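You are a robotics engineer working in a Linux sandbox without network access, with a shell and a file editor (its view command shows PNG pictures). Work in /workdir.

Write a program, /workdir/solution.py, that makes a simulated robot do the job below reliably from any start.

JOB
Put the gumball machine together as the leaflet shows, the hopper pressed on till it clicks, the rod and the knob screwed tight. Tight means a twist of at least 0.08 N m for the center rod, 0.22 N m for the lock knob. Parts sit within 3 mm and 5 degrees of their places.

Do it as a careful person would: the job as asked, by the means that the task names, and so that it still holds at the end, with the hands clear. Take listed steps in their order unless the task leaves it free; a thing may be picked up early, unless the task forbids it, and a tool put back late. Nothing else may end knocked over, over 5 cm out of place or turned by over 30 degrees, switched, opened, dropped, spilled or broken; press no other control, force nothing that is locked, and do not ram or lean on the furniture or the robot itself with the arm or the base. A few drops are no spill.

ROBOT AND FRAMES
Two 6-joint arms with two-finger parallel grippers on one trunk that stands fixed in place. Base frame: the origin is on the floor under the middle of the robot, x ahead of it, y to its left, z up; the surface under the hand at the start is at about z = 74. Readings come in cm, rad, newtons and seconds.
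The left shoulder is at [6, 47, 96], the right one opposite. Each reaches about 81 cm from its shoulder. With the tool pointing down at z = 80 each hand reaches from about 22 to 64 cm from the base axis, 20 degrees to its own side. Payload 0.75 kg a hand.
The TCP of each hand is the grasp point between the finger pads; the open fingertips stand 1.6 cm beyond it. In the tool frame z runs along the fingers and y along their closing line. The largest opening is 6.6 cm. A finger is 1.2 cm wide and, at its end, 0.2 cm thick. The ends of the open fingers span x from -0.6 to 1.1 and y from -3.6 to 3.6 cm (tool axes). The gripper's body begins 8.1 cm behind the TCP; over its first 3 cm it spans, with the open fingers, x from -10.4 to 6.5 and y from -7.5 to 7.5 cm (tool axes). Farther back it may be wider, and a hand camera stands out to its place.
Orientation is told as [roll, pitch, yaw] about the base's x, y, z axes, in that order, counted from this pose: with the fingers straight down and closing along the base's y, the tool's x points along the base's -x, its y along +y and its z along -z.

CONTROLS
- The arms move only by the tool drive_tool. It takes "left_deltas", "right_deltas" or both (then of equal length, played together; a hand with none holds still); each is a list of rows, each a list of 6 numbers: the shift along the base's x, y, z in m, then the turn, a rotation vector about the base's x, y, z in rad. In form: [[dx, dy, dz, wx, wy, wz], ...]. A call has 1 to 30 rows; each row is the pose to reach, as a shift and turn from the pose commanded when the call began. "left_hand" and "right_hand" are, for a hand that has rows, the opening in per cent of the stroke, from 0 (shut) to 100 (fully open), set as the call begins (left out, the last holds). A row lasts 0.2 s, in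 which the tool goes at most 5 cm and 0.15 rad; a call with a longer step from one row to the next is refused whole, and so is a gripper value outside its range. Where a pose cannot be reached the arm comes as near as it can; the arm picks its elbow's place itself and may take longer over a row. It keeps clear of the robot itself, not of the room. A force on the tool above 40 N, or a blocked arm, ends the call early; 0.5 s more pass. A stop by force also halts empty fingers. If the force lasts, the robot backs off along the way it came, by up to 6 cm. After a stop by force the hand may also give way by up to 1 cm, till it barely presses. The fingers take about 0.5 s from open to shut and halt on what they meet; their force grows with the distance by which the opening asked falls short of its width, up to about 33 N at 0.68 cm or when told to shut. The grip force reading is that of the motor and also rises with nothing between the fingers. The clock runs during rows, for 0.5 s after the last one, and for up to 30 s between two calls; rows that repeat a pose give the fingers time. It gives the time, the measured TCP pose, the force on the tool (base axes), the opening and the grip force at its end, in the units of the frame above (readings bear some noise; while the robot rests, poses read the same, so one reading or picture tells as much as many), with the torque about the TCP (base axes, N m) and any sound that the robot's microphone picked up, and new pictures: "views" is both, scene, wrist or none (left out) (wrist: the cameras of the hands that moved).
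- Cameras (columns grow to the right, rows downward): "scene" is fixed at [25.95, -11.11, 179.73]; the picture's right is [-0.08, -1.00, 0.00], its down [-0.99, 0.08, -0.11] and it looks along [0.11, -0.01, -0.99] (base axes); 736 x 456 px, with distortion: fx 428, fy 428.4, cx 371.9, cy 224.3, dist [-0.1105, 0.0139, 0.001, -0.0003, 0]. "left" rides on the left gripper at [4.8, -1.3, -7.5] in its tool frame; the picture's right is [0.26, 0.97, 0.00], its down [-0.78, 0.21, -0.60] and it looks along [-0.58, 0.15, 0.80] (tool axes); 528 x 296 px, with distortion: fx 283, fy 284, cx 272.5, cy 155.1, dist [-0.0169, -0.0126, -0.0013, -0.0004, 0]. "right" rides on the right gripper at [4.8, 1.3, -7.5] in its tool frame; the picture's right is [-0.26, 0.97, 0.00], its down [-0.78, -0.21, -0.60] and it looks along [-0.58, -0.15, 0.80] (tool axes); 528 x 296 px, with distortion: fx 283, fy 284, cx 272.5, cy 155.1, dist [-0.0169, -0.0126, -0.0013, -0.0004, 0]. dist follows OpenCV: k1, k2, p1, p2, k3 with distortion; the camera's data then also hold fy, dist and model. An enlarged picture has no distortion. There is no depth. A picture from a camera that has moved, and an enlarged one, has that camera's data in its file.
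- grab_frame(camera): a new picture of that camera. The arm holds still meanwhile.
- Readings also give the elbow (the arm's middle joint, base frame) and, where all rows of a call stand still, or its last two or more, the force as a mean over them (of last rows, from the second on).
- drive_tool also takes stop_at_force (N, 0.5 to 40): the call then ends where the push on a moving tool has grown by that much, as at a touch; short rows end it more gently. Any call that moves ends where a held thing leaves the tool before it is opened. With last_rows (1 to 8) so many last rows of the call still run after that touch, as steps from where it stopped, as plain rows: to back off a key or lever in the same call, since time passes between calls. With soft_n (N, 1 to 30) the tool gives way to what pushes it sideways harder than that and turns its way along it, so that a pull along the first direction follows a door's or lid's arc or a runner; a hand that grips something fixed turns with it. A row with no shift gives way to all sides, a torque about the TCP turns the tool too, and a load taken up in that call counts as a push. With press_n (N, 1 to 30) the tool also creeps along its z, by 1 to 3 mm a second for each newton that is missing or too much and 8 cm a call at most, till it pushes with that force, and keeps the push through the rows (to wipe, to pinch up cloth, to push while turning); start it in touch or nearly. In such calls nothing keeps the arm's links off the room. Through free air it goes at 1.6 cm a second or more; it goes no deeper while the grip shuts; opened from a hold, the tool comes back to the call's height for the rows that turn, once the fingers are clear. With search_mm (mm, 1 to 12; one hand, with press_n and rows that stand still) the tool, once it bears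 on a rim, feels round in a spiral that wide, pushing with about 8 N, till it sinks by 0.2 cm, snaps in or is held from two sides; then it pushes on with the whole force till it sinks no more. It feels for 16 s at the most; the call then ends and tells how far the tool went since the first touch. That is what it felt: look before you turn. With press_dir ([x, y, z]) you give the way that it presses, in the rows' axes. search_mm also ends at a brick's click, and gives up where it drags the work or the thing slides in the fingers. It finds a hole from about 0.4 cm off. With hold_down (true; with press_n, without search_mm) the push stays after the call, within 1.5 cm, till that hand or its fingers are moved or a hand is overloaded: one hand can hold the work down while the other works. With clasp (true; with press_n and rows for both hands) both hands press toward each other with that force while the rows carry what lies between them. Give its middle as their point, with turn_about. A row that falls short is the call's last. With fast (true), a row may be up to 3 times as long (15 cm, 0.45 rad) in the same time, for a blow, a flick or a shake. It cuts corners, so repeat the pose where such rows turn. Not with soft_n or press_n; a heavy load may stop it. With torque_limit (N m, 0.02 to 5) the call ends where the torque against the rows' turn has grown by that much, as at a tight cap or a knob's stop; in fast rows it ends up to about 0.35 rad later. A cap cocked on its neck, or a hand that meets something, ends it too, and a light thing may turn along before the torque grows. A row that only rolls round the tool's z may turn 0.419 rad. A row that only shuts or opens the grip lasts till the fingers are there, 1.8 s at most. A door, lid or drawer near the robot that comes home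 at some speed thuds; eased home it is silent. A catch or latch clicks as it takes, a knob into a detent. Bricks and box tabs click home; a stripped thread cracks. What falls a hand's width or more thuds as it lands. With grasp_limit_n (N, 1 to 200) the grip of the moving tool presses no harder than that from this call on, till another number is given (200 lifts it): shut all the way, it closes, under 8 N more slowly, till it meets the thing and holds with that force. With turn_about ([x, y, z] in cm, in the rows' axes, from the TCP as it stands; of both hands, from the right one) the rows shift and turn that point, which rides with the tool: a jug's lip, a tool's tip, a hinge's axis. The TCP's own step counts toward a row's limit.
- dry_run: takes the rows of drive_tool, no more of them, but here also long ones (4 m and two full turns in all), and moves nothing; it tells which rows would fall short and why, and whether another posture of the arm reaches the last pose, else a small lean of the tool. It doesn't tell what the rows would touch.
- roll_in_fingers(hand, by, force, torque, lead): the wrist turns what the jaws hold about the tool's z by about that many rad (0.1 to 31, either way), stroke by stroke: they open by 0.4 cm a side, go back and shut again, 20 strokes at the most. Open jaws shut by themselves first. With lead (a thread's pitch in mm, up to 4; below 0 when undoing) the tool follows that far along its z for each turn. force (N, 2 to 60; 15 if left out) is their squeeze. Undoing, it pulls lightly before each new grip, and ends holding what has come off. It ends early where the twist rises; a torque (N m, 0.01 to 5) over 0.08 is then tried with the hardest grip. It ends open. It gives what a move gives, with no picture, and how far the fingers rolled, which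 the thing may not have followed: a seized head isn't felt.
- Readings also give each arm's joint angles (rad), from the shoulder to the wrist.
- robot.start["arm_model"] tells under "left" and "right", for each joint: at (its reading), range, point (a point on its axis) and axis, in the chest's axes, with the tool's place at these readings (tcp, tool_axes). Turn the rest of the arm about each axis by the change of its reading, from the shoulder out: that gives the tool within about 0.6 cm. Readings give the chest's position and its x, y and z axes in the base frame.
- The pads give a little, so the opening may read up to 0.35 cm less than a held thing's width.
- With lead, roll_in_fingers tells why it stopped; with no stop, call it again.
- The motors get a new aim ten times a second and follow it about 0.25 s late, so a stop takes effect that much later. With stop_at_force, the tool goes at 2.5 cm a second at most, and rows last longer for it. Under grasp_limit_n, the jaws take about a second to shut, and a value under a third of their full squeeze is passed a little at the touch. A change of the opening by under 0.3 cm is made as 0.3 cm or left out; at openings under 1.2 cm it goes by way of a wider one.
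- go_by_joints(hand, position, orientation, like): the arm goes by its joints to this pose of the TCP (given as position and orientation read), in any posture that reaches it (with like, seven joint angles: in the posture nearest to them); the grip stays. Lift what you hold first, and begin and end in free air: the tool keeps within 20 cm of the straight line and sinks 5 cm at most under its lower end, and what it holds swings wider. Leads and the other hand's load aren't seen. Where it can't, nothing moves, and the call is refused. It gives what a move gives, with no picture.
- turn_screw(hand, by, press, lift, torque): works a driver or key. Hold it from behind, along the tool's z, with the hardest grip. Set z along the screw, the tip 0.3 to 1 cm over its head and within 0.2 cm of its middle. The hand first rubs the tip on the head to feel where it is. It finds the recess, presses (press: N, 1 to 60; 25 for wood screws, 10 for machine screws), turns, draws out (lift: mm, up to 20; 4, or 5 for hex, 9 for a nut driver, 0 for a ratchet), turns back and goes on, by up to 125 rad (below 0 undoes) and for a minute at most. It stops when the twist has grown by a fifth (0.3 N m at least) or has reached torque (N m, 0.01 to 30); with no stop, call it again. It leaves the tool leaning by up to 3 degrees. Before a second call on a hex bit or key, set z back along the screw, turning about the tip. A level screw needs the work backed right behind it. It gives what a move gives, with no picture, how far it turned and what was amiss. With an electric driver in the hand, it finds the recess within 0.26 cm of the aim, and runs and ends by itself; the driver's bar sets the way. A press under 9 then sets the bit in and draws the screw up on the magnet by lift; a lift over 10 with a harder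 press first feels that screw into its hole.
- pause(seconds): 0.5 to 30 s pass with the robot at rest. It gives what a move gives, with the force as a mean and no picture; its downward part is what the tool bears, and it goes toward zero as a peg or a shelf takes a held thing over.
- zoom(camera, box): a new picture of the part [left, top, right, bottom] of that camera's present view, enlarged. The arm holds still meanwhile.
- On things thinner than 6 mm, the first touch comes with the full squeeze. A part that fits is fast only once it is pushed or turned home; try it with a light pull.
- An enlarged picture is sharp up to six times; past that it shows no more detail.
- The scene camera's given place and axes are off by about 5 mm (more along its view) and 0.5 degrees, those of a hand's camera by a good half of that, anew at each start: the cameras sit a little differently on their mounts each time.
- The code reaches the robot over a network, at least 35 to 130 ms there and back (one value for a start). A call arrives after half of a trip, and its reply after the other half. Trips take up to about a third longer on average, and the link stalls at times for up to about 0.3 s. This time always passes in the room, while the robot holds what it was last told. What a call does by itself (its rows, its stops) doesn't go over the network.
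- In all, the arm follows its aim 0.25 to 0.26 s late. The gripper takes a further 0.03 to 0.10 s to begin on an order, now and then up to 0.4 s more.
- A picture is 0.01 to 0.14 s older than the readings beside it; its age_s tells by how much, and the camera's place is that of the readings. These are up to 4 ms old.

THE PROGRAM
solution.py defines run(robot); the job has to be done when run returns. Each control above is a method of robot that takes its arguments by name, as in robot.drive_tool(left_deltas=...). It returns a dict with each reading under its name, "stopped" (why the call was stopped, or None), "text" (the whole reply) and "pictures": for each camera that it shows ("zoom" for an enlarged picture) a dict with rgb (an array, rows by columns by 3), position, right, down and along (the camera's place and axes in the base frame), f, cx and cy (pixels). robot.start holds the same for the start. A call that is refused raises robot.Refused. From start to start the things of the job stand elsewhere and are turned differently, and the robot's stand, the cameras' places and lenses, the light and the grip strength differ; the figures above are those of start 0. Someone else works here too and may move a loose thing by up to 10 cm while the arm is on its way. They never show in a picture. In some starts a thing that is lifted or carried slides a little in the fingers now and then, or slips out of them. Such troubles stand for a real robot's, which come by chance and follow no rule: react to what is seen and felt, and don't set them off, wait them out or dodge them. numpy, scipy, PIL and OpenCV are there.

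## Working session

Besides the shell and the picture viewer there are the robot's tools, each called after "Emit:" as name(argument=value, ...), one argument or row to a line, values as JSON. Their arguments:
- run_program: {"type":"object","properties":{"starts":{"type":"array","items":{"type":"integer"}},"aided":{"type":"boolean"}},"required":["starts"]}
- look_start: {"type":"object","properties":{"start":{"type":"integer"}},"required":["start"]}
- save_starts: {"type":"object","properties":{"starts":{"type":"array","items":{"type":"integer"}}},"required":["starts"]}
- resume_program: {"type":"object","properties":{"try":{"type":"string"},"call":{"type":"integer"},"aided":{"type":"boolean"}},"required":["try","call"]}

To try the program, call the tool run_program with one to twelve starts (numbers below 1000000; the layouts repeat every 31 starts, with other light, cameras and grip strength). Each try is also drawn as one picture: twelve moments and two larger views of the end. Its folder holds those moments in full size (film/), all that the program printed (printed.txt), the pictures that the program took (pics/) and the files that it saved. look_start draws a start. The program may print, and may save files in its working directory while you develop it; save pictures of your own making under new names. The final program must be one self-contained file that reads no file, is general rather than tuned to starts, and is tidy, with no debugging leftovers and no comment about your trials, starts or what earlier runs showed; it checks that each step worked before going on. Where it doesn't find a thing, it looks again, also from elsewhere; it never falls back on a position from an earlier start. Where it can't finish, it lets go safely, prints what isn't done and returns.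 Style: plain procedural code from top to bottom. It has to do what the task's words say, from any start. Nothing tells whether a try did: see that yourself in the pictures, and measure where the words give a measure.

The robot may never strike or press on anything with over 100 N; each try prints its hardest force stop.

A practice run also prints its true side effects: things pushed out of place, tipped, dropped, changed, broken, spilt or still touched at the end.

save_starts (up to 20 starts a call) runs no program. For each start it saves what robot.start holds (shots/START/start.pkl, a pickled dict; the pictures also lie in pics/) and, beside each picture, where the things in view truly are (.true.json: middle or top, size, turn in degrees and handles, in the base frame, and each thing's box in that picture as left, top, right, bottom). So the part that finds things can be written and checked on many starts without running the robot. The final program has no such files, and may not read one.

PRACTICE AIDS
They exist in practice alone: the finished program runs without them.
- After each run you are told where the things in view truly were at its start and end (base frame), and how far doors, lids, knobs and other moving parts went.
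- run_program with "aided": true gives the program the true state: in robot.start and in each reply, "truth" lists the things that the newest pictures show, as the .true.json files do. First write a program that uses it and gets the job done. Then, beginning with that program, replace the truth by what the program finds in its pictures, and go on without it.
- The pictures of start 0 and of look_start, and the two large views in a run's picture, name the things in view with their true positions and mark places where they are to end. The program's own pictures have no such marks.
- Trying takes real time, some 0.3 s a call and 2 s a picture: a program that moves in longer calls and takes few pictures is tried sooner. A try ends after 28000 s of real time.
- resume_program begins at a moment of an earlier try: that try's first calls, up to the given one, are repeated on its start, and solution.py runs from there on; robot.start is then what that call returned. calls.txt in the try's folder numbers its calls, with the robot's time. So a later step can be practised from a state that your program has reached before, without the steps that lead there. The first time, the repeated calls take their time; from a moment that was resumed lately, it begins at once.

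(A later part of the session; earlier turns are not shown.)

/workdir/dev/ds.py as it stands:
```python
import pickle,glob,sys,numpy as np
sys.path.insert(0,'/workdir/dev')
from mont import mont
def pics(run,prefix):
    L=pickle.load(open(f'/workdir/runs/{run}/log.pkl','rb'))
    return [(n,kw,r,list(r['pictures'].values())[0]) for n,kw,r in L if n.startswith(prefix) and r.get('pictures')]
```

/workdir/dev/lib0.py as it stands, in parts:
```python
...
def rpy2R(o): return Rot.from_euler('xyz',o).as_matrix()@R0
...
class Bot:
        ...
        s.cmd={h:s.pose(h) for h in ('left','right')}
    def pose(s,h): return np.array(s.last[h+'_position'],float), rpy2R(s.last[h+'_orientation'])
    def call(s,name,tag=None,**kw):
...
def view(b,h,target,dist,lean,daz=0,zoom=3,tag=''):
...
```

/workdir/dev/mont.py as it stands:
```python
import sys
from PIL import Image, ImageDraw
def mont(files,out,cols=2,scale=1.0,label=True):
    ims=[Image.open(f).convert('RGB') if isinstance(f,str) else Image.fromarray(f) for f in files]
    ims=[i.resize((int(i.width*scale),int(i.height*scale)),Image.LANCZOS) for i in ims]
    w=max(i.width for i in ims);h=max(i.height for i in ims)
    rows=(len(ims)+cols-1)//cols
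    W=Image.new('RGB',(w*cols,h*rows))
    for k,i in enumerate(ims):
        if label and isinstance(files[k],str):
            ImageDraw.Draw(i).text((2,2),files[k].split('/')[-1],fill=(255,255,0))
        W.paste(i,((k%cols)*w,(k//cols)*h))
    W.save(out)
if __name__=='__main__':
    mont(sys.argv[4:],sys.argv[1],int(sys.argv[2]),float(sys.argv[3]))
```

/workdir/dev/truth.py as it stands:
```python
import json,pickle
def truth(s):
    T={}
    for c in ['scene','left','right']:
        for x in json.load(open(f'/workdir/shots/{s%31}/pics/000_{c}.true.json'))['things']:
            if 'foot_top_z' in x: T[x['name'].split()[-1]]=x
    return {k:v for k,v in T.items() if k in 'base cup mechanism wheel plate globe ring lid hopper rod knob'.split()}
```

View /tmp/a.png

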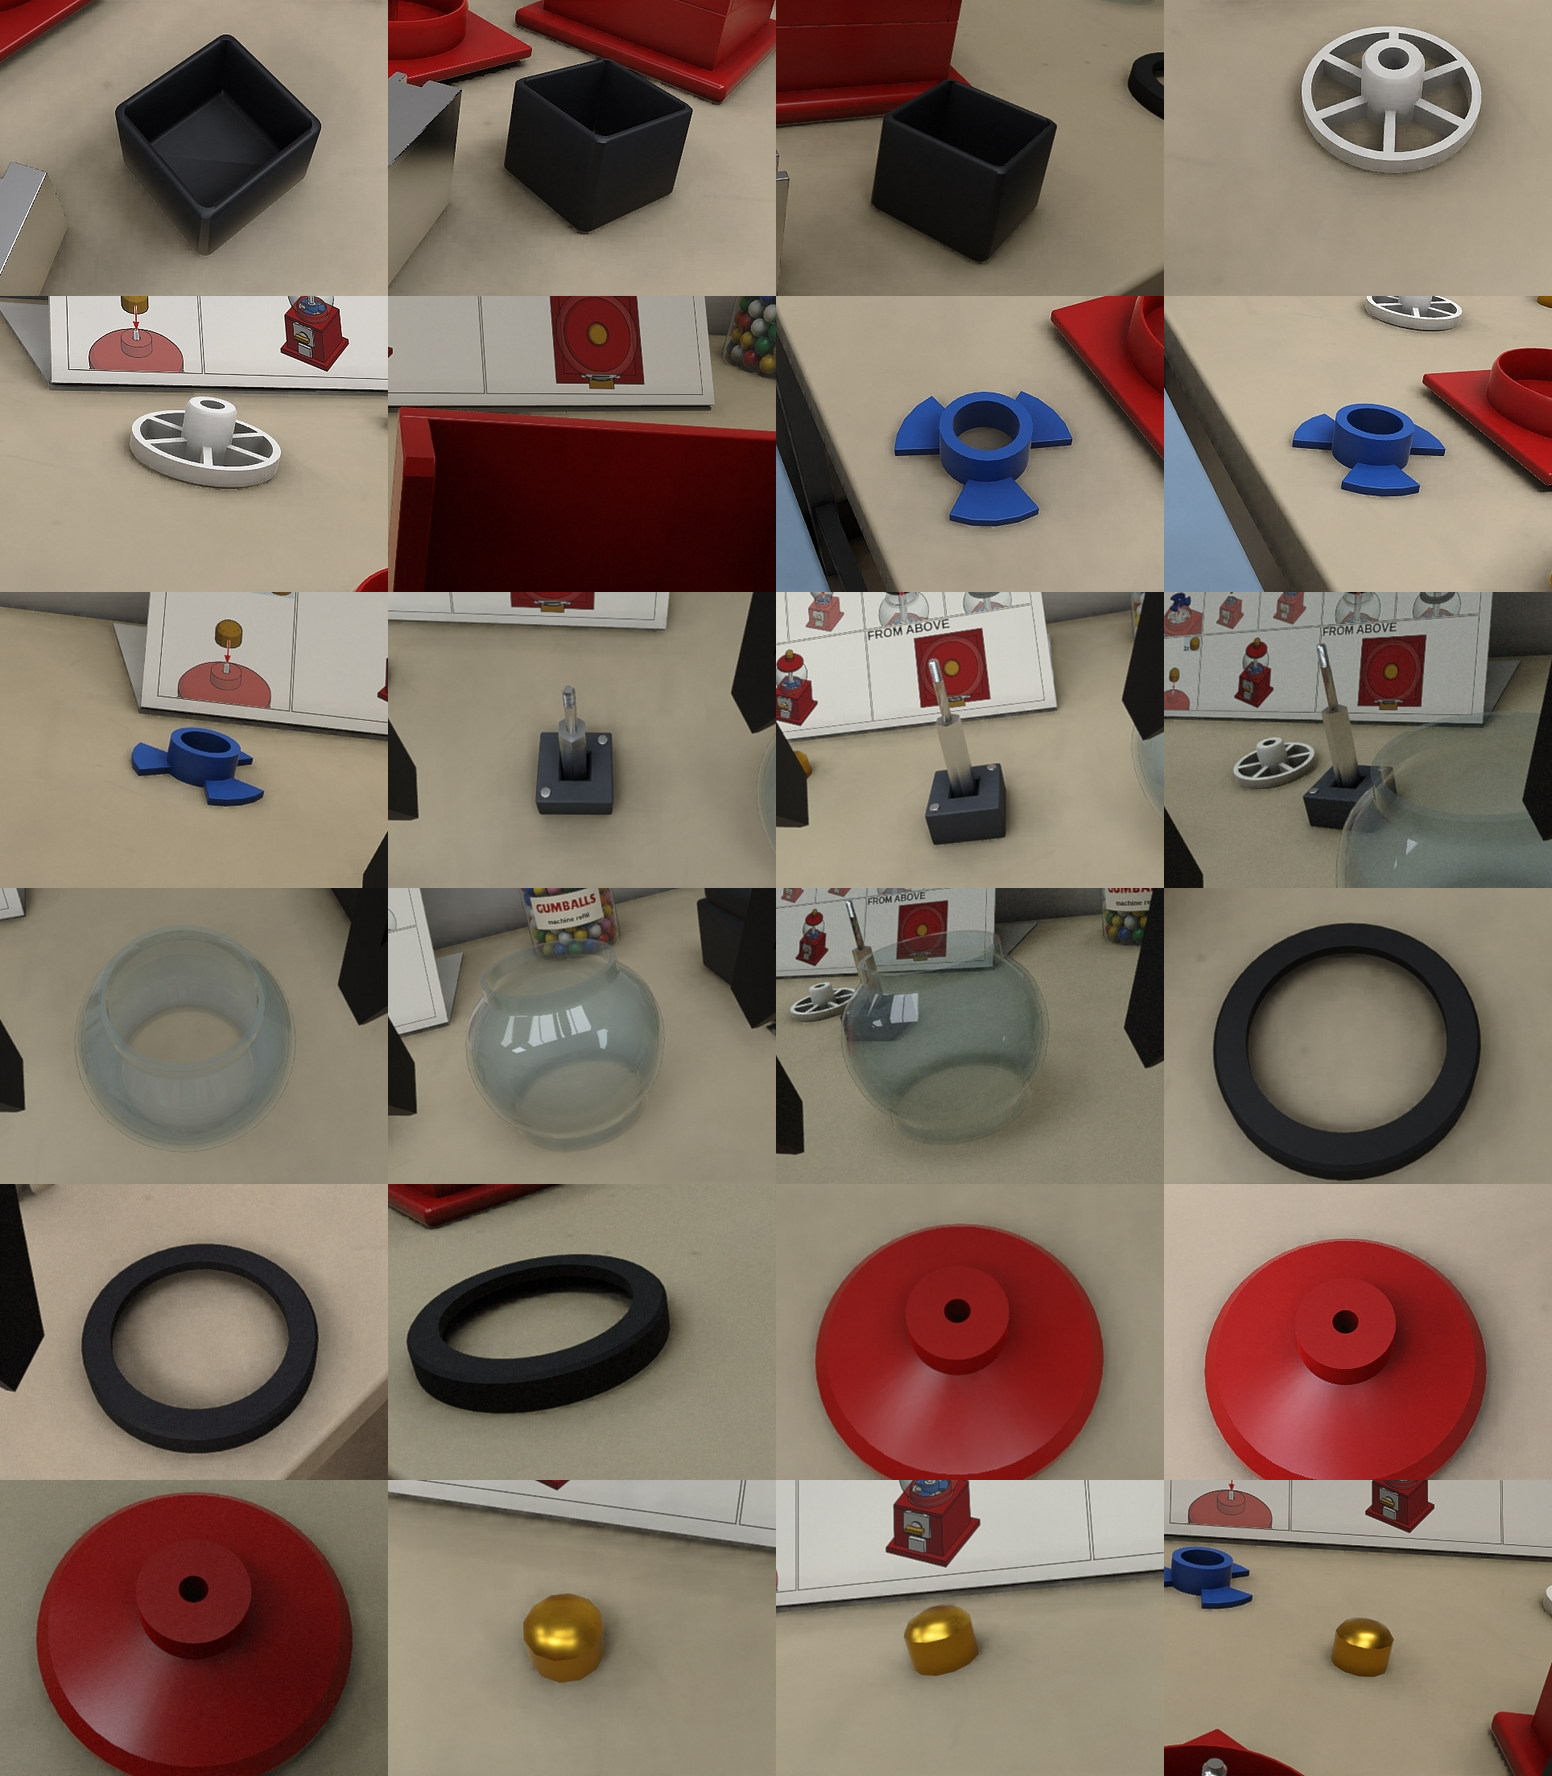

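```bash
cd /workdir; cat > dev/vis.py <<'E'
import cv2
import numpy as np
from scipy.spatial.transform import Rotation


# ---------------------------------------------------------------- poses (4 x 4 matrices, cm)

def turn(vector):
    return Rotation.from_rotvec(np.array(vector, float)).as_matrix()


def turn_vector(rot):
    return Rotation.from_matrix(rot).as_rotvec()


def pose(place=(0, 0, 0), rot=None, yaw=0.0):
    out = np.eye(4)
    out[:3, :3] = turn([0, 0, yaw]) if rot is None else rot
    out[:3, 3] = place
    return out


def inverse(t):
    return pose(-t[:3, :3].T @ t[:3, 3], t[:3, :3].T)


def apply(t, points):
    return np.asarray(points, float) @ t[:3, :3].T + t[:3, 3]


def twist(step, pivot):
    """The motion that turns by step[3:] about the pivot and then shifts by step[:3]."""
    rot = turn(step[3:])
    return pose(pivot - rot @ pivot + step[:3], rot)


def yaw_of(t):
    return float(np.arctan2(t[1, 0] - t[0, 1], t[0, 0] + t[1, 1]))


def tilt_of(t):
    return float(np.arccos(np.clip(t[2, 2], -1, 1)))


def wrap(angle, period=2 * np.pi):
    return (angle + period / 2) % period - period / 2


def length(vector):
    return float(np.linalg.norm(vector))


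# ---------------------------------------------------------------- meshes

def loft(loops, colour, closed=False):
    """A solid through counter-clockwise loops of equal length, listed bottom, outside, top."""
    loops = np.array(loops, float)
    count, n = loops.shape[:2]
    faces = [[k * n + i, k * n + (i + 1) % n, (k + 1) % count * n + (i + 1) % n, (k + 1) % count * n + i]
             for k in range(count - (not closed)) for i in range(n)]
    if not closed:
        faces += [list(range(n - 1, -1, -1)), list(range((count - 1) * n, count * n))]
    return {"points": loops.reshape(-1, 3), "faces": faces, "colours": [colour] * len(faces)}


def lathe(profile, colour, closed=False, sides=40):
    angles = np.arange(sides) * 2 * np.pi / sides
    return loft([[(r * np.cos(a), r * np.sin(a), z) for a in angles] for r, z in profile], colour, closed)


def prism(outline, low, high, colour):
    return loft([[(x, y, z) for x, y in outline] for z in (low, high)], colour)


def block(x0, x1, y0, y1, low, high, colour):
    return prism([(x0, y0), (x1, y0), (x1, y1), (x0, y1)], low, high, colour)


def oblong(x, y, z, cut):
    """A level rectangle of these half sizes with its corners cut."""
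    return [(a, b, z) for a, b in [(x, cut - y), (x, y - cut), (x - cut, y), (cut - x, y),
                                   (-x, y - cut), (-x, cut - y), (cut - x, -y), (x - cut, -y)]]


def moved(piece, t):
    return dict(piece, points=apply(t, piece["points"]))


def mesh(*pieces):
    """Joins pieces and lists their face normals and their edges with the two faces at each."""
    points, faces, colours = np.zeros((0, 3)), [], []
    for piece in pieces:
        faces += [np.array(face) + len(points) for face in piece["faces"]]
        points = np.vstack([points, piece["points"]])
        colours += piece["colours"]
    normals = np.array([np.cross(points[f], points[np.roll(f, -1)]).sum(0) for f in faces])
    normals /= np.linalg.norm(normals, axis=1, keepdims=True) + 1e-12
    owner = {(a, b): k for k, f in enumerate(faces) for a, b in zip(f, np.roll(f, -1))}
    edges = np.array([(a, b, k, owner[b, a]) for (a, b), k in owner.items() if a < b])
    return {"points": points, "faces": faces, "normals": normals, "edges": edges, "colours": np.array(colours),
            "first": np.array([f[0] for f in faces]),
            "sharp": (normals[edges[:, 2]] * normals[edges[:, 3]]).sum(1) < 0.8}


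# ---------------------------------------------------------------- pictures

def make_view(picture):
    """A picture without distortion, with its camera's pose and lens."""
    rgb, f, cx, cy = picture["rgb"], picture["f"], picture["cx"], picture["cy"]
    if picture.get("dist") is not None:
        lens = np.array([[f, 0, cx], [0, picture.get("fy", f), cy], [0, 0, 1.0]])
        plain = np.array([[f, 0, cx], [0, f, cy], [0, 0, 1.0]])
        maps = cv2.initUndistortRectifyMap(lens, np.array(picture["dist"], float), None, plain,
                                           rgb.shape[1::-1], cv2.CV_32FC1)
        rgb = cv2.remap(rgb, *maps, cv2.INTER_CUBIC, borderMode=cv2.BORDER_REPLICATE)
    u, _, vt = np.linalg.svd(np.array([picture["right"], picture["down"], picture["along"]], float).T)
    image = cv2.GaussianBlur(np.sqrt(rgb.astype(np.float32) + 12) * 16, (0, 0), 0.8)
    return {"rgb": rgb, "image": image, "pose": pose(picture["position"], u @ vt), "f": f,
            "centre": np.array([cx, cy], float), "size": np.array(rgb.shape[1::-1])}


def pixels(view, points):
    local = apply(inverse(view["pose"]), points)
    return local[..., :2] / np.maximum(local[..., 2:], 0.3) * view["f"] + view["centre"]


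def rays(view, uv):
    flat = (np.asarray(uv, float) - view["centre"]) / view["f"]
    return np.concatenate([flat, np.ones(flat.shape[:-1] + (1,))], -1) @ view["pose"][:3, :3].T


def on_level(view, uv, z):
    ray, eye = rays(view, uv), view["pose"][:3, 3]
    return eye + ray * (z - eye[2]) / ray[..., 2:]


def render(view, things):
    """Which face shows at each pixel (0: none), and each face's plane, colour and thing."""
    width, height = view["size"]
    nearness = np.zeros((height, width), np.float32)
    index = np.zeros((height, width), np.int32)
    planes, normals, colours, owners = [np.zeros((1, 3))], [np.zeros((1, 3))], [[TABLE]], [[-1]]
    count, (cx, cy), f = 1, view["centre"], view["f"]
    xs, ys = np.arange(width, dtype=np.float32), np.arange(height, dtype=np.float32)[:, None]
    for number, (shape, place) in enumerate(things):
        local = inverse(view["pose"]) @ place
        points, normal = apply(local, shape["points"]), shape["normals"] @ local[:3, :3].T
        offset = (normal * points[shape["first"]]).sum(1)
        plane = normal / np.minimum(offset, -1e-6)[:, None] @ np.array([[1 / f, 0, -cx / f], [0, 1 / f, -cy / f], [0, 0, 1]])
        uv = np.clip(points[:, :2] / np.maximum(points[:, 2:], 0.3) * f + view["centre"], -3e4, 3e4)
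        fine = np.round(uv * 16).astype(np.int32)
        for k in np.flatnonzero((offset < -1e-3) & (shape["colours"] != GLASS)):
            face = shape["faces"][k]
            corners = fine[face]
            x0, y0, w, h = cv2.boundingRect(corners >> 4)
            x1, y1, x0, y0 = min(x0 + w + 1, width), min(y0 + h + 1, height), max(x0, 0), max(y0, 0)
            if x1 <= x0 or y1 <= y0:
                continue
            mask = np.zeros((y1 - y0, x1 - x0), np.uint8)
            cv2.fillPoly(mask, [corners - np.int32([x0 * 16, y0 * 16])], 1, shift=4)
            a, b, c = plane[k].tolist()
            near = np.minimum(a * xs[x0:x1] + (b * ys[y0:y1] + c), 1 / max(points[face, 2].min(), 0.3))
            mask = mask.view(bool) & (near > nearness[y0:y1, x0:x1])
            nearness[y0:y1, x0:x1][mask] = near[mask]
            index[y0:y1, x0:x1][mask] = count + k
        count += len(plane)
        planes.append(plane), normals.append(normal), colours.append(shape["colours"]), owners.append([number] * len(plane))
    return {"index": index, "nearness": nearness, "planes": np.vstack(planes), "normals": np.vstack(normals),
            "colours": np.concatenate(colours), "owners": np.concatenate(owners)}


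def edge_samples(view, movers, others, spacing=5.0, margin=7):
    """Points on the edges of the movers that the camera should see, with their directions and the colours beside them."""
    drawn = render(view, movers + others)
    eye, found = view["pose"][:3, 3], []
    for number, (shape, place) in enumerate(movers):
        points = apply(place, shape["points"])
        facing = ((shape["normals"] @ place[:3, :3].T) * (eye - points[shape["first"]])).sum(1) > 0
        a, b, f1, f2 = shape["edges"].T
        glass = shape["colours"][f1] == GLASS
        keep = np.flatnonzero((facing[f1] != facing[f2]) | (shape["sharp"] & (facing[f1] | glass)))
        uv = pixels(view, points)
        sizes = np.minimum(np.linalg.norm(uv[a[keep]] - uv[b[keep]], axis=1), 2000) / spacing
        ends = np.cumsum(sizes)
        marks = np.arange(0.5, ends[-1])
        which = np.searchsorted(ends, marks)
        along, edge = 1 - (ends[which] - marks) / sizes[which], keep[which]
        way = points[b[edge]] - points[a[edge]]
        found.append(np.column_stack([points[a[edge]] + way * along[:, None], way / np.linalg.norm(way, axis=1, keepdims=True),
                                      glass[edge], np.full(len(edge), number), edge, along]))
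    found = np.vstack(found)
    uv = pixels(view, found[:, :3])
    depth = apply(inverse(view["pose"]), found[:, :3])[:, 2]
    inside = ((uv > 5) & (uv < view["size"] - 6)).all(1) & (depth > 2)
    found, uv, depth = found[inside], uv[inside], depth[inside]
    normal = edge_normals(view, found[:, :3], found[:, 3:6])
    sides = [drawn["index"][tuple(np.round(uv + side * normal).astype(int).T[::-1])] for side in (-2, 2)]
    gaps = [1 / np.maximum((drawn["planes"][s, :2] * uv).sum(1) + drawn["planes"][s, 2], 1e-4) - depth for s in sides]
    colours = np.column_stack([drawn["colours"][s] for s in sides])
    nearest = cv2.erode(drawn["nearness"], np.ones((3, 3), np.uint8))[tuple(np.round(uv).astype(int).T[::-1])]
    seen = (np.minimum(*gaps) > -0.25) & (1 / np.maximum(nearest, 1e-4) > depth - 0.25)
    real = (((drawn["normals"][sides[0]] * drawn["normals"][sides[1]]).sum(1) < 0.85) | (np.abs(gaps[0] - gaps[1]) > 0.2)
            | (colours[:, 0] != colours[:, 1]) | (found[:, 6] > 0))
    if others:
        cover = np.where(drawn["owners"][drawn["index"]] >= len(movers), drawn["nearness"], 0).astype(np.float32)
        cover = cv2.dilate(cover, np.ones((2 * margin + 1,) * 2, np.uint8))[tuple(np.round(uv).astype(int).T[::-1])]
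        seen &= 1 / np.maximum(cover, 1e-4) > depth - 0.6
    keep = seen & real
    return {"points": found[keep, :3], "ways": found[keep, 3:6], "colours": colours[keep], "source": found[keep, 7:],
            "glass": found[keep, 6] > 0}


def edge_normals(view, points, ways):
    way = pixels(view, points + 0.01 * ways) - pixels(view, points)
    return way[:, ::-1] * [1, -1] / (np.linalg.norm(way, axis=1, keepdims=True) + 1e-9)


def edge_profiles(view, uv, normal, reach):
    """The colour steps across each edge point, from -reach to reach pixels."""
    steps = np.arange(-reach - 1, reach + 2)[None, :, None] * normal[:, None]
    total = 0
    for side in (-2, 0, 2):
        spots = (uv[:, None] + steps + side * (normal[:, ::-1] * [1, -1])[:, None]).astype(np.float32)
        total = total + cv2.remap(view["image"], spots[..., 0], spots[..., 1], cv2.INTER_LINEAR, borderMode=cv2.BORDER_REPLICATE)
    return (total[:, 2:] - total[:, :-2]) / 6


TABLE, RED, BLACK, STEEL, GOLD, WHITE, BLUE, GLASS, FINGER = range(9)
E
cat > dev/shapes.py <<'E'
from vis import *
P0=dict(
 base=dict(pl=6.4,plh=1.0,plr=0.15,w=5.2,wi=4.6,top=9.0,floor=4.0,sl=2.2,slz=4.5,rx=2.62,rt=0.3,rl=2.0,rh=0.6,ry0=-1.9,ry1=3.2,rsa=-1.3,rsb=2.7,dw=1.5,dz0=1.5,dz1=3.8,dt=0.5),
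 cup=dict(x=2.5,y=2.4,h=3.8,t=0.25,fl=0.3,c=0.15),
 mechanism=dict(fw=2.8,ft=0.25,gw=2.1,gt=0.75,bw=2.7,bt=1.2,h=4.5,hw=1.7,hy0=0.6,hy1=1.5,hz0=1.6,hz1=2.4,sw=1.3,sy0=0.02,sy1=0.3,dr=1.3),
 hopper=dict(w=5.2,z0=0.5,z1=1.0,ro=3.8,ri=3.6,zc=2.6,pr=0.5,pz=4.0,sr=0.3,top=5.0,sp=4.5),
 wheel=dict(ro=3.4,ri=3.05,h=0.8,hr=1.05,hi=0.55,top=2.5,st=0.15,ch=0.1),
 plate=dict(ro=3.4,hr=1.6,hi=1.2,top=1.6,bh=0.3,ba=0.45),
 rod=dict(hr=0.8,hh=7.0,sr=0.35,top=11.0),
 stand=dict(w=2.5,h=2.5,hole=0.95),
 globe=dict(R=5.95,zc=4.8,nb=3.5,nbi=3.25,nt=3.9,nti=3.65,top=9.6),
 ring=dict(ro=4.4,ri=3.3,h=1.2,t=0.4,rs=4.0),
 lid=dict(ro=4.85,h0=0.4,r1=4.5,h1=0.7,h2=1.7,br=1.4,top=3.1,hole=0.4),
 knob=dict(r=1.4,h=1.4,r1=1.1,h1=1.85,r2=0.5,top=2.1))
def build(n,p):
    p=type('o',(),p)
    if n=='base':
        w,i,s=p.w,p.wi,p.sl
        return mesh(loft([oblong(p.pl,p.pl,0.05,.15),oblong(p.pl,p.pl,p.plh-p.plr,.15),oblong(p.pl-p.plr,p.pl-p.plr,p.plh,.1)],RED),
          block(-w,w,-w,w,p.plh,p.floor,RED),
          prism([(s,-w),(w,-w),(w,w),(-w,w),(-w,-w),(-s,-w),(-s,-i),(-i,-i),(-i,i),(i,i),(i,-i),(s,-i)],p.floor,p.top,RED),
          block(-s,s,-w,-i,p.floor,p.slz,RED),
          block(p.rx,p.rx+p.rt,p.rsa,p.rsb,p.floor,p.floor+p.rh,RED),block(-p.rx-p.rt,-p.rx,p.rsa,p.rsb,p.floor,p.floor+p.rh,RED),
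          block(-p.rl,p.rl,p.ry0-p.rt,p.ry0,p.floor,p.floor+p.rh,RED),block(-p.rl,p.rl,p.ry1,p.ry1+p.rt,p.floor,p.floor+p.rh,RED),
          block(-p.dw,p.dw,-w-p.dt,-w,p.dz0,p.dz1,STEEL))
    if n=='cup':
        return mesh(loft([oblong(p.x,p.y,0,p.c),oblong(p.x,p.y,p.h,p.c),oblong(p.x-p.t,p.y-p.t,p.h,.05),oblong(p.x-p.t,p.y-p.t,p.fl,.05)],BLACK))
    if n=='mechanism':  # origin in the middle of the groove, handle toward -y
        a=-p.gt/2-p.ft;b=-p.gt/2;c=p.gt/2;d=c+p.bt
        half=[(p.fw,a),(p.fw,b),(p.gw,b),(p.gw,c),(p.bw,c),(p.bw,d)]
        return mesh(prism(half+[(-x,y) for x,y in half[::-1]],0,p.h,STEEL),block(-p.hw,p.hw,a-p.hy1,a-p.hy0,p.hz0,p.hz1,GOLD),
           block(-p.sw,p.sw,a+p.sy0,a+p.sy1,p.h-.1,p.h+.01,BLACK))
    if n=='hopper':
        return mesh(block(-p.w,p.w,-p.w,p.w,p.z0,p.z1,RED),block(-p.sp,p.sp,-p.sp,p.sp,0,p.z0,RED),lathe([(p.ri,p.z1),(p.ro,p.z1),(p.ro,p.zc),(p.ri,p.zc)],RED,True),
          lathe([(p.pr,p.z1),(p.pr,p.pz)],RED,sides=16),lathe([(p.sr,p.pz),(p.sr,p.top)],STEEL,sides=16))
    if n=='wheel':
        return mesh(lathe([(p.ri,0),(p.ro,0),(p.ro,p.h),(p.ri,p.h)],WHITE,True),lathe([(p.hi,0),(p.hr,0),(p.hr,p.top-p.ch),(p.hr-p.ch,p.top),(p.hi,p.top)],WHITE,True,24),
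          *[moved(block(1.0,p.ri+.02,-p.st,p.st,0,p.h,WHITE),pose(yaw=k*np.pi/3)) for k in range(6)])
    if n=='plate':
        A=np.linspace(-p.ba,p.ba,6)
        o=[(p.ro*np.cos(a),p.ro*np.sin(a)) for a in A]+[(1.5*np.cos(a),1.5*np.sin(a)) for a in A[::-1]]
        return mesh(lathe([(p.hi,0),(p.hr,0),(p.hr,p.top),(p.hi,p.top)],BLUE,True,32),*[moved(prism(o,0,p.bh,BLUE),pose(yaw=k*2*np.pi/3)) for k in range(3)])
    if n=='rod':
        return mesh(lathe([(p.hr,0),(p.hr,p.hh)],STEEL,sides=6),lathe([(p.sr,p.hh),(p.sr,p.top)],STEEL,sides=16))
    if n=='stand':
        return mesh(loft([oblong(p.w,p.w,0,.08),oblong(p.w,p.w,p.h,.08),oblong(p.hole,p.hole,p.h,.01),oblong(p.hole,p.hole,.4,.01)],BLACK))
    if n=='globe':
        a0=-np.arccos(p.nb/p.R);a1=np.arccos(p.nt/p.R)
        zs=getattr(p,'zs',p.R)
        pr=[(p.nbi,0),(p.nb,0)]+[(p.R*np.cos(a),p.zc+zs*np.sin(a)) for a in np.linspace(a0,a1,15)]+[(p.nt,p.top),(p.nti,p.top)]
        return mesh(lathe(pr,GLASS,True,48))
    if n=='ring':
        return mesh(lathe([(p.rs,0),(p.ro,0),(p.ro,p.h),(p.ri,p.h),(p.ri,p.h-p.t),(p.rs,p.h-p.t)],BLACK,True,48))
    if n=='lid':
        return mesh(lathe([(p.hole,0),(p.ro,0),(p.ro,p.h0),(p.r1,p.h1),(p.br,p.h2),(p.br,p.top),(p.hole,p.top)],RED,True,48))
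    if n=='knob':
        return mesh(lathe([(p.r,0),(p.r,p.h),(p.r1,p.h1),(p.r2,p.top)],GOLD,sides=24))
E
cat > dev/cal.py <<'E'
import sys,json,os; sys.path.insert(0,'/workdir/dev')
from shapes import *
from ds import *
from truth import truth
np.set_printoptions(precision=2,suppress=True,linewidth=200)
def params():
    P={k:dict(v) for k,v in P0.items()}
    if os.path.exists('/workdir/dev/P.json'):
        for k,v in json.load(open('/workdir/dev/P.json')).items(): P[k].update(v)
    return P
def overlay(view,movers,others=[],scale=1,col=(0,255,0)):
    S=edge_samples(view,movers,others,spacing=3/scale*1.5)
    im=cv2.resize(view['rgb'],None,fx=scale,fy=scale,interpolation=cv2.INTER_CUBIC)
    for u,v in (pixels(view,S['points'])+.5)*scale-.5:
        im[int(round(v)),int(round(u))]=col
    return im
def tpose(x,n):
    T=pose([x['centre'][0],x['centre'][1],74.4 if n=='rod' else 74],yaw=np.radians(x['yaw']))
    return T
def oriented(view,blur):
    im=view['image']; gx=cv2.Sobel(im,cv2.CV_32F,1,0)/8; gy=cv2.Sobel(im,cv2.CV_32F,0,1)/8
    xx,xy,yy=(gx*gx).sum(2),(gx*gy).sum(2),(gy*gy).sum(2)
    out=[]
    for a in np.arange(12)*np.pi/12:
        c,s=np.cos(a),np.sin(a)
        e=np.sqrt(np.maximum(c*c*xx+2*c*s*xy+s*s*yy,0)); t=np.sqrt(np.maximum(s*s*xx-2*c*s*xy+c*c*yy,0))
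        e=np.maximum(e-2*t,0)
        out.append(cv2.GaussianBlur(e/(e+5),(0,0),blur))
    return out
def shift_search(view,S,reach,O):
    uv=np.round(pixels(view,S['points'])).astype(int); n=edge_normals(view,S['points'],S['ways'])
    k=np.round(np.arctan2(n[:,1],n[:,0])/np.pi*12).astype(int)%12
    Op=[cv2.copyMakeBorder(o,reach,reach,reach,reach,cv2.BORDER_CONSTANT) for o in O]
    sc=np.zeros((2*reach+1,)*2,np.float32)
    for (u,v),j in zip(uv,k): sc+=Op[j][v:v+2*reach+1,u:u+2*reach+1]
    v,u=np.unravel_index(sc.argmax(),sc.shape)
    return np.array([u-reach,v-reach]),sc.max()/len(uv)
def match(view,S,sig):
    uv=pixels(view,S['points']); n=edge_normals(view,S['points'],S['ways']); L=int(sig*2.5)+2
    g=np.linalg.norm(edge_profiles(view,uv,n,L),axis=2); d=np.arange(-L,L+1)
    pk=np.zeros_like(g,bool); pk[:,1:-1]=(g[:,1:-1]>g[:,:-2])&(g[:,1:-1]>=g[:,2:])
    s=pk*g/(g+6)*np.exp(-d**2/2/sig**2); j=np.clip(s.argmax(1),1,2*L-1); r=np.arange(len(g))
    a,b,c=g[r,j-1],g[r,j],g[r,j+1]
    off=d[j]+np.clip((a-c)/(2*(a-2*b+c)-1e-6),-.5,.5)
    return uv,n,off,s[r,j]*(b>1.5)
def jac(view,P,n,pivot):
    Rm=view['pose'][:3,:3]; Q=apply(inverse(view['pose']),P)
    g=np.column_stack([n,-(n*Q[:,:2]).sum(1)/Q[:,2]])*view['f']/Q[:,2:]@Rm.T
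    return np.hstack([g,np.cross(P-pivot,g)])
def fit1(view,M,T,sd,sigs=(6,4,3,2,1.5,1.2),others=[]):
    for sig in sigs:
        S=edge_samples(view,[(M,T)],others)
        for it in range(3):
            uv,n,off,w=match(view,S,sig); piv=T[:3,3]+[0,0,2]; J=jac(view,S['points'],n,piv)
            st=np.linalg.solve(J.T@(J*w[:,None])/sig**2+np.diag(1/np.square(sd)),J.T@(w*off)/sig**2)
            D=twist(st,piv); T=D@T; S['points']=apply(D,S['points']); S['ways']=S['ways']@D[:3,:3].T
    return T,w.mean()
def locate(view,M,T,reach,sd,yaws=(0,),O=None,turncam=False):
    O=O or oriented(view,2); best=None
    for y in yaws:
        T1=T@pose(yaw=y); S=edge_samples(view,[(M,T1)],[])
        if len(S['points'])<10: continue
        sh,sc=shift_search(view,S,reach,O)
        if best is None or sc>best[0]: best=(sc,sh,T1)
    _,sh,T1=best; c=T1[:3,3]+[0,0,2]; uv=pixels(view,c)
    if turncam:
        a,b=rays(view,uv),rays(view,uv+sh); T1=twist(np.r_[0,0,0,np.cross(a,b)/length(a)/length(b)],view['pose'][:3,3])@T1
    else: T1=pose(on_level(view,uv+sh,c[2])-c)@T1
    return fit1(view,M,T1,sd)
E
cat > /tmp/a.py <<'E'
import sys; sys.path.insert(0,'dev')
from cal import *
import time
P=params(); ims=[]
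for n in 'base hopper mechanism cup wheel plate rod globe ring lid knob'.split():
    M=build(n,P[n])
    for s in [7]:
        _,_,_,p=pics(f'005_start{s}','szoom '+n)[0]; v=make_view(p); T0=tpose(truth(s)[n],n)
        t=time.time()
        T,sc=locate(v,M,T0,50,[1,1,1e-4,1e-4,1e-4,.1],yaws=np.radians([0,90,180,270]) if n in('base','mechanism') else np.radians(np.arange(0,120,10)) if n in('wheel','plate') else [0])
        print(n,(T-T0)[:3,3],round(np.degrees(wrap(yaw_of(T)-yaw_of(T0))),1),round(sc,2),round(time.time()-t,2))
        ims.append(overlay(v,[(M,T)])[27:-27,168:-168])
mont(ims,'/tmp/a.png',4)
E
python3 /tmp/a.py
```

```text
base [-0.11 -0.42 -0.  ] 0.2 0.44 0.29
hopper [-0.09 -0.34 -0.  ] -0.1 0.45 0.16
mechanism [-0.19 -0.54  0.  ] 0.1 0.43 0.16
cup [-0.14 -0.46 -0.  ] 0.0 0.42 0.13
wheel [-0.13 -0.31  0.  ] 60.7 0.57 0.34
plate [-0.48 -0.35  0.  ] 28.5 0.54 0.27
rod [ 0.31  0.22 -0.  ] -6.9 0.24 0.12
globe [-0.04 -0.47 -0.  ] 1.5 0.17 0.16
ring [-0.2 -0.5 -0. ] -1.3 0.58 0.14
lid [-0.02 -0.54  0.  ] -0.8 0.55 0.18
knob [-0.11 -0.4  -0.  ] -0.5 0.72 0.13
```

View /tmp/a.png

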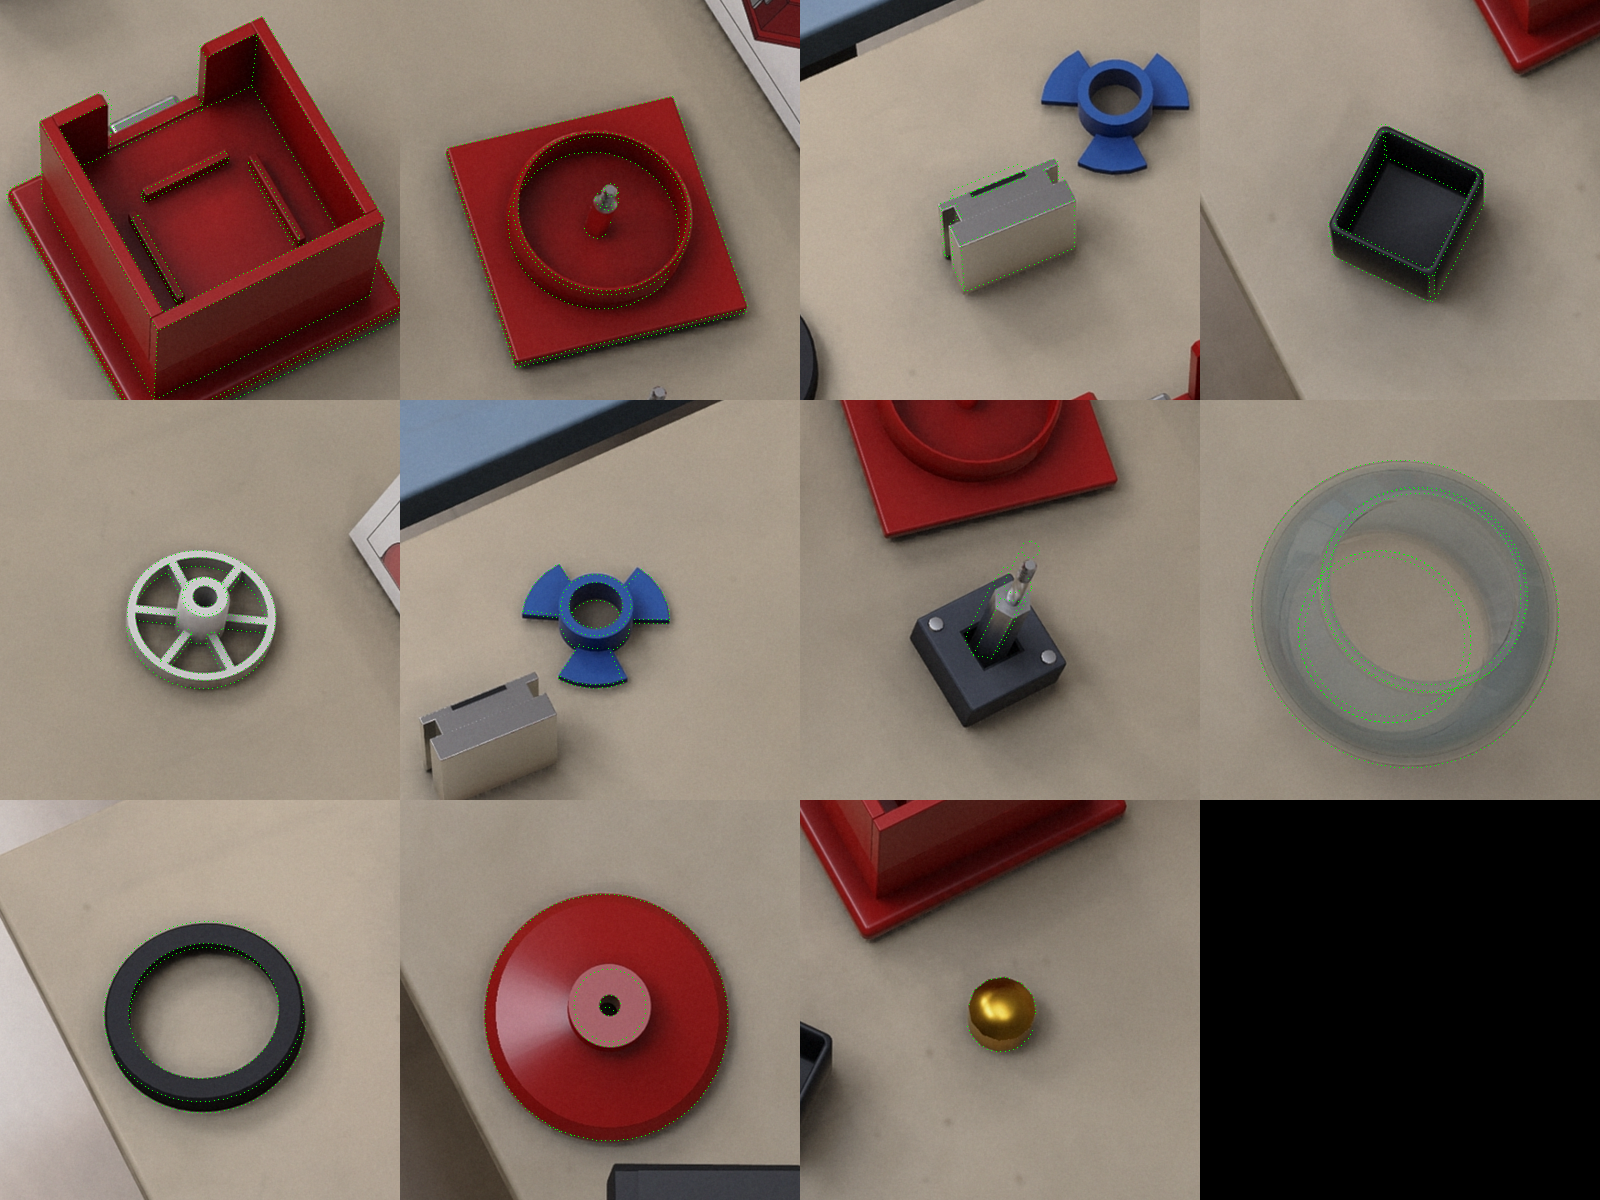

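```bash
cd /workdir; cat > dev/shapefit.py <<'E'
from cal import *
FIX=dict(base='pl top',cup='x y h c',mechanism='fw h',hopper='w top sp',wheel='ro top',plate='ro top',rod='hr top',globe='R top',ring='ro h',lid='ro top',knob='r top',stand='')
def fingers0(h,r,width=6.6):
    from lib0 import rpy2R
    T=pose(r[h+'_position'],rpy2R(r[h+'_orientation'])); out=[]
    for s in(1,-1):
        L=[[(x0,y0),(x1,y0),(x1,y1),(x0,y1)] for x0,x1,y0,y1 in((-2.2,2.8,3.1,6.0),(-0.9,1.3,3.1,3.9))]
        L=[[(x,s*y,z) for x,y in l[::s]] for l,z in zip(L,(-5.5,1.9))]
        out.append((mesh(loft(L,FINGER)),T))
    return out
def views(n,P,runs):
    M=build(n,P[n]); out=[]; nn='rod' if n=='stand' else n
    for run in runs:
        s=int(run.split('start')[1]); T0=tpose(truth(s)[nn],n)
        if n=='plate': T0=T0@pose(yaw=np.radians(28.5))
        for _,_,_,p in pics(run,'szoom '+nn):
            v=make_view(p); sd=[1,1,.2,.005,.005,.03]
            T,sc=locate(v,M,T0,40,sd); out.append(dict(v=v,T=T,sd=sd,o=[],sc=sc,T0=T0,kind='s'))
        for _,kw,r,p in pics(run,'zoom '+nn):
            v=make_view(p); sd=[1,1,1,.05,.05,.05]; h=kw['camera']
            T,sc=locate(v,M,T0,90,sd,turncam=True)
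            L=pickle.load(open(f'/workdir/runs/{run}/log.pkl','rb'))
            i=[k for k,(a,b,c) in enumerate(L) if c.get('pictures') and 'zoom' in c['pictures'] and np.array_equal(c['pictures']['zoom']['rgb'],p['rgb'])][0]
            o=fingers0(h,L[i-1][2])
            T,sc=fit1(v,M,T,sd,others=o)
            out.append(dict(v=v,T=T,sd=sd,o=o,sc=sc,T0=T0,kind='w'))
    return out
def refine(n,P,V,sigs=(6,5,4,3,3,2,2,2,1.5,1.5,1.5)):
    names=[k for k in P[n] if k not in FIX[n].split()]
    for sig in sigs:
        M=build(n,P[n]); dV=[]
        for k in names:
            q=dict(P[n]); q[k]+=1e-3; dV.append((build(n,q)['points']-M['points'])/1e-3)
        dV=np.array(dV); H=np.eye(len(names))/0.1**2; g=np.zeros(len(names)); keep=[]
        for w_ in V:
            v,T=w_['v'],w_['T']; S=edge_samples(v,[(M,T)],w_['o'],spacing=3)
            uv,nr,off,w=match(v,S,sig); piv=T[:3,3]+[0,0,2]; J=jac(v,S['points'],nr,piv)
            e=M['edges'][S['source'][:,1].astype(int)]; t=S['source'][:,2][None,:,None]
            dP=(dV[:,e[:,0]]*(1-t)+dV[:,e[:,1]]*t)@T[:3,:3].T
            K=(dP*J[None,:,:3]).sum(2).T; w=w/sig**2
            A=np.linalg.inv(J.T@(J*w[:,None])+np.diag(1/np.square(w_['sd']))*(30 if w_['kind']=='s' else 1)); B=J.T@(K*w[:,None]); c=J.T@(w*off)
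            H+=K.T@(K*w[:,None])-B.T@A@B; g+=K.T@(w*off)-B.T@A@c; keep.append((A,B,c,piv)); w_['sc']=w.mean()*sig**2
        d=np.linalg.solve(H,g)
        for k,x in zip(names,d): P[n][k]=round(float(P[n][k]+x),3)
        for w_,(A,B,c,piv) in zip(V,keep): w_['T']=twist(A@(c-B@d),piv)@w_['T']
if __name__=='__main__':
    P=params(); runs=['005_start0','005_start7','005_start5']
    for n in sys.argv[1:]:
        V=views(n,P,runs); m=np.median([x['sc'] for x in V]); print(n,np.array([x['sc'] for x in V]))
        V=[x for x in V if x['sc']>.7*m]
        refine(n,P,V); print('  ',P[n],np.array([x['sc'] for x in V]))
        pickle.dump(V,open(f'/tmp/V_{n}.pkl','wb'))
    json.dump(P,open('/workdir/dev/P.json','w'))
E
python3 dev/shapefit.py base hopper mechanism cup wheel plate stand globe ring lid knob
```

```text
base [0.6  0.48 0.56 0.47 0.54 0.58 0.57 0.48 0.58]
   {'pl': 6.4, 'plh': 1.109, 'plr': 0.191, 'w': 5.196, 'wi': 4.621, 'top': 9.0, 'floor': 4.194, 'sl': 2.293, 'slz': 4.477, 'rx': 2.752, 'rt': 0.224, 'rl': 2.049, 'rh': 0.535, 'ry0': -1.823, 'ry1': 3.287, 'rsa': -1.413, 'rsb': 2.999, 'dw': 1.506, 'dz0': 1.399, 'dz1': 3.847, 'dt': 0.555} [0.68 0.57 0.6  0.56 0.63 0.62 0.69 0.59 0.59]
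hopper [0.56 0.59 0.51 0.52 0.57 0.5  0.58 0.52 0.48]
   {'w': 5.2, 'z0': 0.643, 'z1': 1.078, 'ro': 3.628, 'ri': 3.616, 'zc': 2.933, 'pr': 0.484, 'pz': 3.669, 'sr': 0.234, 'top': 5.0, 'sp': 4.5} [0.68 0.73 0.7  0.64 0.71 0.67 0.69 0.66 0.66]
mechanism [0.44 0.41 0.4  0.46 0.4  0.42 0.49 0.5 ]
   {'fw': 2.8, 'ft': 0.351, 'gw': 2.174, 'gt': 0.786, 'bw': 2.754, 'bt': 1.138, 'h': 4.5, 'hw': 1.673, 'hy0': 0.54, 'hy1': 1.293, 'hz0': 1.472, 'hz1': 2.062, 'sw': 1.277, 'sy0': 0.041, 'sy1': 0.259, 'dr': 1.3} [0.66 0.66 0.61 0.61 0.58 0.56 0.72 0.65]
cup [0.56 0.61 0.61 0.52 0.52 0.62 0.57 0.5 ]
   {'x': 2.5, 'y': 2.4, 'h': 3.8, 't': 0.208, 'fl': 0.084, 'c': 0.15} [0.62 0.65 0.6  0.61 0.59 0.65 0.61 0.55]
wheel [0.57 0.61 0.63 0.57 0.56 0.57 0.59 0.6  0.32]
   {'ro': 3.4, 'ri': 3.035, 'h': 0.885, 'hr': 1.065, 'hi': 0.548, 'top': 2.5, 'st': 0.2, 'ch': 0.008} [0.69 0.71 0.76 0.69 0.68 0.7  0.68 0.72]
plate [0.45 0.47 0.61 0.54 0.45 0.61 0.46 0.49 0.63]
   {'ro': 3.4, 'hr': 1.698, 'hi': 1.217, 'top': 1.6, 'bh': 0.341, 'ba': 0.488} [0.71 0.78 0.83 0.76 0.73 0.82 0.71 0.74 0.82]
stand [0.44 0.62 0.65 0.41 0.64 0.68 0.41 0.63 0.55]
   {'w': 2.471, 'h': 2.432, 'hole': 1.042} [0.45 0.68 0.69 0.69 0.71 0.69 0.56]
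globe [0.15 0.17 0.19 0.19 0.21 0.21 0.16 0.23 0.28]
   {'R': 5.95, 'zc': 4.698, 'nb': 3.844, 'nbi': 3.826, 'nt': 3.84, 'nti': 3.632, 'top': 9.6} [0.23 0.21 0.25 0.24 0.26 0.24 0.25 0.27 0.31]
ring [0.7  0.59 0.63 0.6  0.47 0.76 0.53 0.52]
   {'ro': 4.4, 'ri': 3.322, 'h': 1.2, 't': 0.424, 'rs': 3.615} [0.7  0.65 0.69 0.63 0.57 0.75 0.57 0.6 ]
lid [0.59 0.43 0.63 0.42 0.62 0.34]
   {'ro': 4.85, 'h0': 0.251, 'r1': 4.382, 'h1': 0.96, 'h2': 1.793, 'br': 1.585, 'top': 3.1, 'hole': 0.394} [0.63 0.61 0.68 0.62 0.63]
knob [0.71 0.73 0.77 0.74 0.69 0.79 0.7  0.72 0.83]
   {'r': 1.4, 'h': 1.403, 'r1': 1.217, 'h1': 1.745, 'r2': 0.612, 'top': 2.1} [0.73 0.72 0.8  0.73 0.72 0.81 0.72 0.75 0.84]
```

```bash
cd /workdir; cat > /tmp/a.py <<'E'
import sys; sys.path.insert(0,'dev')
from cal import *
P=params(); ims=[]
for n in ['base','hopper','stand','plate']:
    for x in pickle.load(open(f'/tmp/V_{n}.pkl','rb')):
        if x['kind']=='w':
            D=x['T0']@inverse(x['T']); tool=x['o'][0][1]; t2=D@tool
            print(n,tool[:3,3],'dp',(t2-tool)[:3,3],'rot world',np.degrees(turn_vector(D[:3,:3])),'tool',tool[:3,:3].T@np.degrees(turn_vector(D[:3,:3])))
def crop(n,i,sc,w=400,h=330):
    x=pickle.load(open(f'/tmp/V_{n}.pkl','rb'))[i]; M=build(n,P[n]); im=overlay(x['v'],[(M,x['T'])],x['o'],sc)
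    c=(pixels(x['v'],apply(x['T'],M['points'].mean(0)))*sc).astype(int); im=cv2.copyMakeBorder(im,h,h,w,w,0)
    im=im[c[1]:c[1]+2*h,c[0]:c[0]+2*w]
    return im[::-1,::-1] if x['kind']=='w' else im
mont([crop('hopper',5,3),crop('hopper',4,3),crop('globe',2,2.5),crop('mechanism',5,3)],'/tmp/a.png',2)
E
python3 /tmp/a.py
```

```text
base [ 35.44 -15.31  95.54] dp [ 0.47  0.07 -0.18] rot world [ 0.6   1.1  -5.02] tool [-1.24  0.32  5.01]
base [ 27.62 -22.4   89.98] dp [0.44 0.24 0.14] rot world [ 1.82  2.5  -4.88] tool [0.16 0.43 5.76]
base [ 39.32 -12.91  95.39] dp [ 0.32  0.25 -0.19] rot world [-0.62 -1.    0.08] tool [ 1.14 -0.29 -0.07]
base [ 31.34 -20.19  89.84] dp [0.1  0.52 0.25] rot world [-0.48 -0.48  1.13] tool [-0.06 -0.   -1.32]
base [38.25 15.2  95.34] dp [ 0.16 -0.22  0.25] rot world [-1.71  0.52  1.28] tool [ 1.62 -0.78 -1.27]
base [29.92 22.19 89.7 ] dp [ 0.17 -0.13  0.39] rot world [-1.78  0.31  1.56] tool [ 0.39 -0.98 -2.14]
hopper [36.91  9.74 94.18] dp [ 0.28  0.26 -0.21] rot world [ 1.03 -0.27  2.09] tool [-0.82  0.55 -2.13]
hopper [29.3  17.29 88.47] dp [ 0.64 -0.09 -0.34] rot world [0.29 1.27 1.76] tool [-0.27  1.07 -1.89]
hopper [ 56.6  -18.97  93.16] dp [ 0.24  0.07 -0.17] rot world [-0.85 -1.08 -0.17] tool [ 1.25 -0.58  0.18]
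hopper [ 46.9  -23.88  87.1 ] dp [0.39 0.48 0.39] rot world [-0.92  0.19  1.23] tool [-0.05  0.61 -1.42]
hopper [29.69 36.02 93.31] dp [ 0.27 -0.05  0.13] rot world [-1.84 -0.23  1.12] tool [ 1.6  -1.01 -1.06]
hopper [20.67 39.8  89.55] dp [ 0.24 -0.85 -0.35] rot world [-2.04 -1.11  2.42] tool [-0.07 -1.85 -2.79]
stand [ 51.22 -28.48  96.81] dp [-0.41 -0.02  1.81] rot world [ 0.38  0.57 -4.69] tool [-0.6   0.37  4.69]
stand [ 40.89 -32.09  91.22] dp [-1.21 -0.81  1.5 ] rot world [ 3.23  1.7  -4.21] tool [-0.74  0.43  5.5 ]
stand [ 51.35 -28.2   96.72] dp [-0.65 -1.36  2.01] rot world [ 1.73 -0.94  1.19] tool [-1.27 -1.48 -1.21]
stand [ 40.94 -31.97  91.09] dp [-1.65 -0.54  1.58] rot world [ 0.27 -0.63  1.36] tool [-0.76 -0.68 -1.12]
stand [ 49.51 -11.56  92.88] dp [-0.78 -1.33  1.39] rot world [2.63 1.86 0.66] tool [-3.13 -0.12 -0.98]
stand [ 40.54 -18.01  86.84] dp [-1.05 -1.25  0.75] rot world [ 0.59  1.84 -2.17] tool [-0.42  1.08  2.67]
plate [35.47 20.51 87.43] dp [ 0.72  0.16 -0.11] rot world [ 1.23  0.99 -0.17] tool [-0.28  1.55  0.17]
plate [29.65 24.71 85.33] dp [ 0.95  0.31 -0.23] rot world [ 0.38  1.11 -0.01] tool [ 0.37  1.09 -0.21]
plate [41.4  16.99 88.44] dp [0.49 0.16 0.05] rot world [ 1.21 -0.88 -1.78] tool [-1.27  0.1   1.95]
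plate [35.36 21.38 84.7 ] dp [0.15 0.1  0.21] rot world [ 0.03 -0.04 -2.8 ] tool [ 1.52 -0.01  2.35]
plate [53.29 31.89 89.08] dp [0.2  0.15 0.18] rot world [-1.53  0.   -0.  ] tool [ 1.43 -0.52  0.04]
plate [44.22 34.51 84.55] dp [0.07 0.75 0.51] rot world [-1.19 -0.2   0.17] tool [ 0.79 -0.59 -0.71]
```

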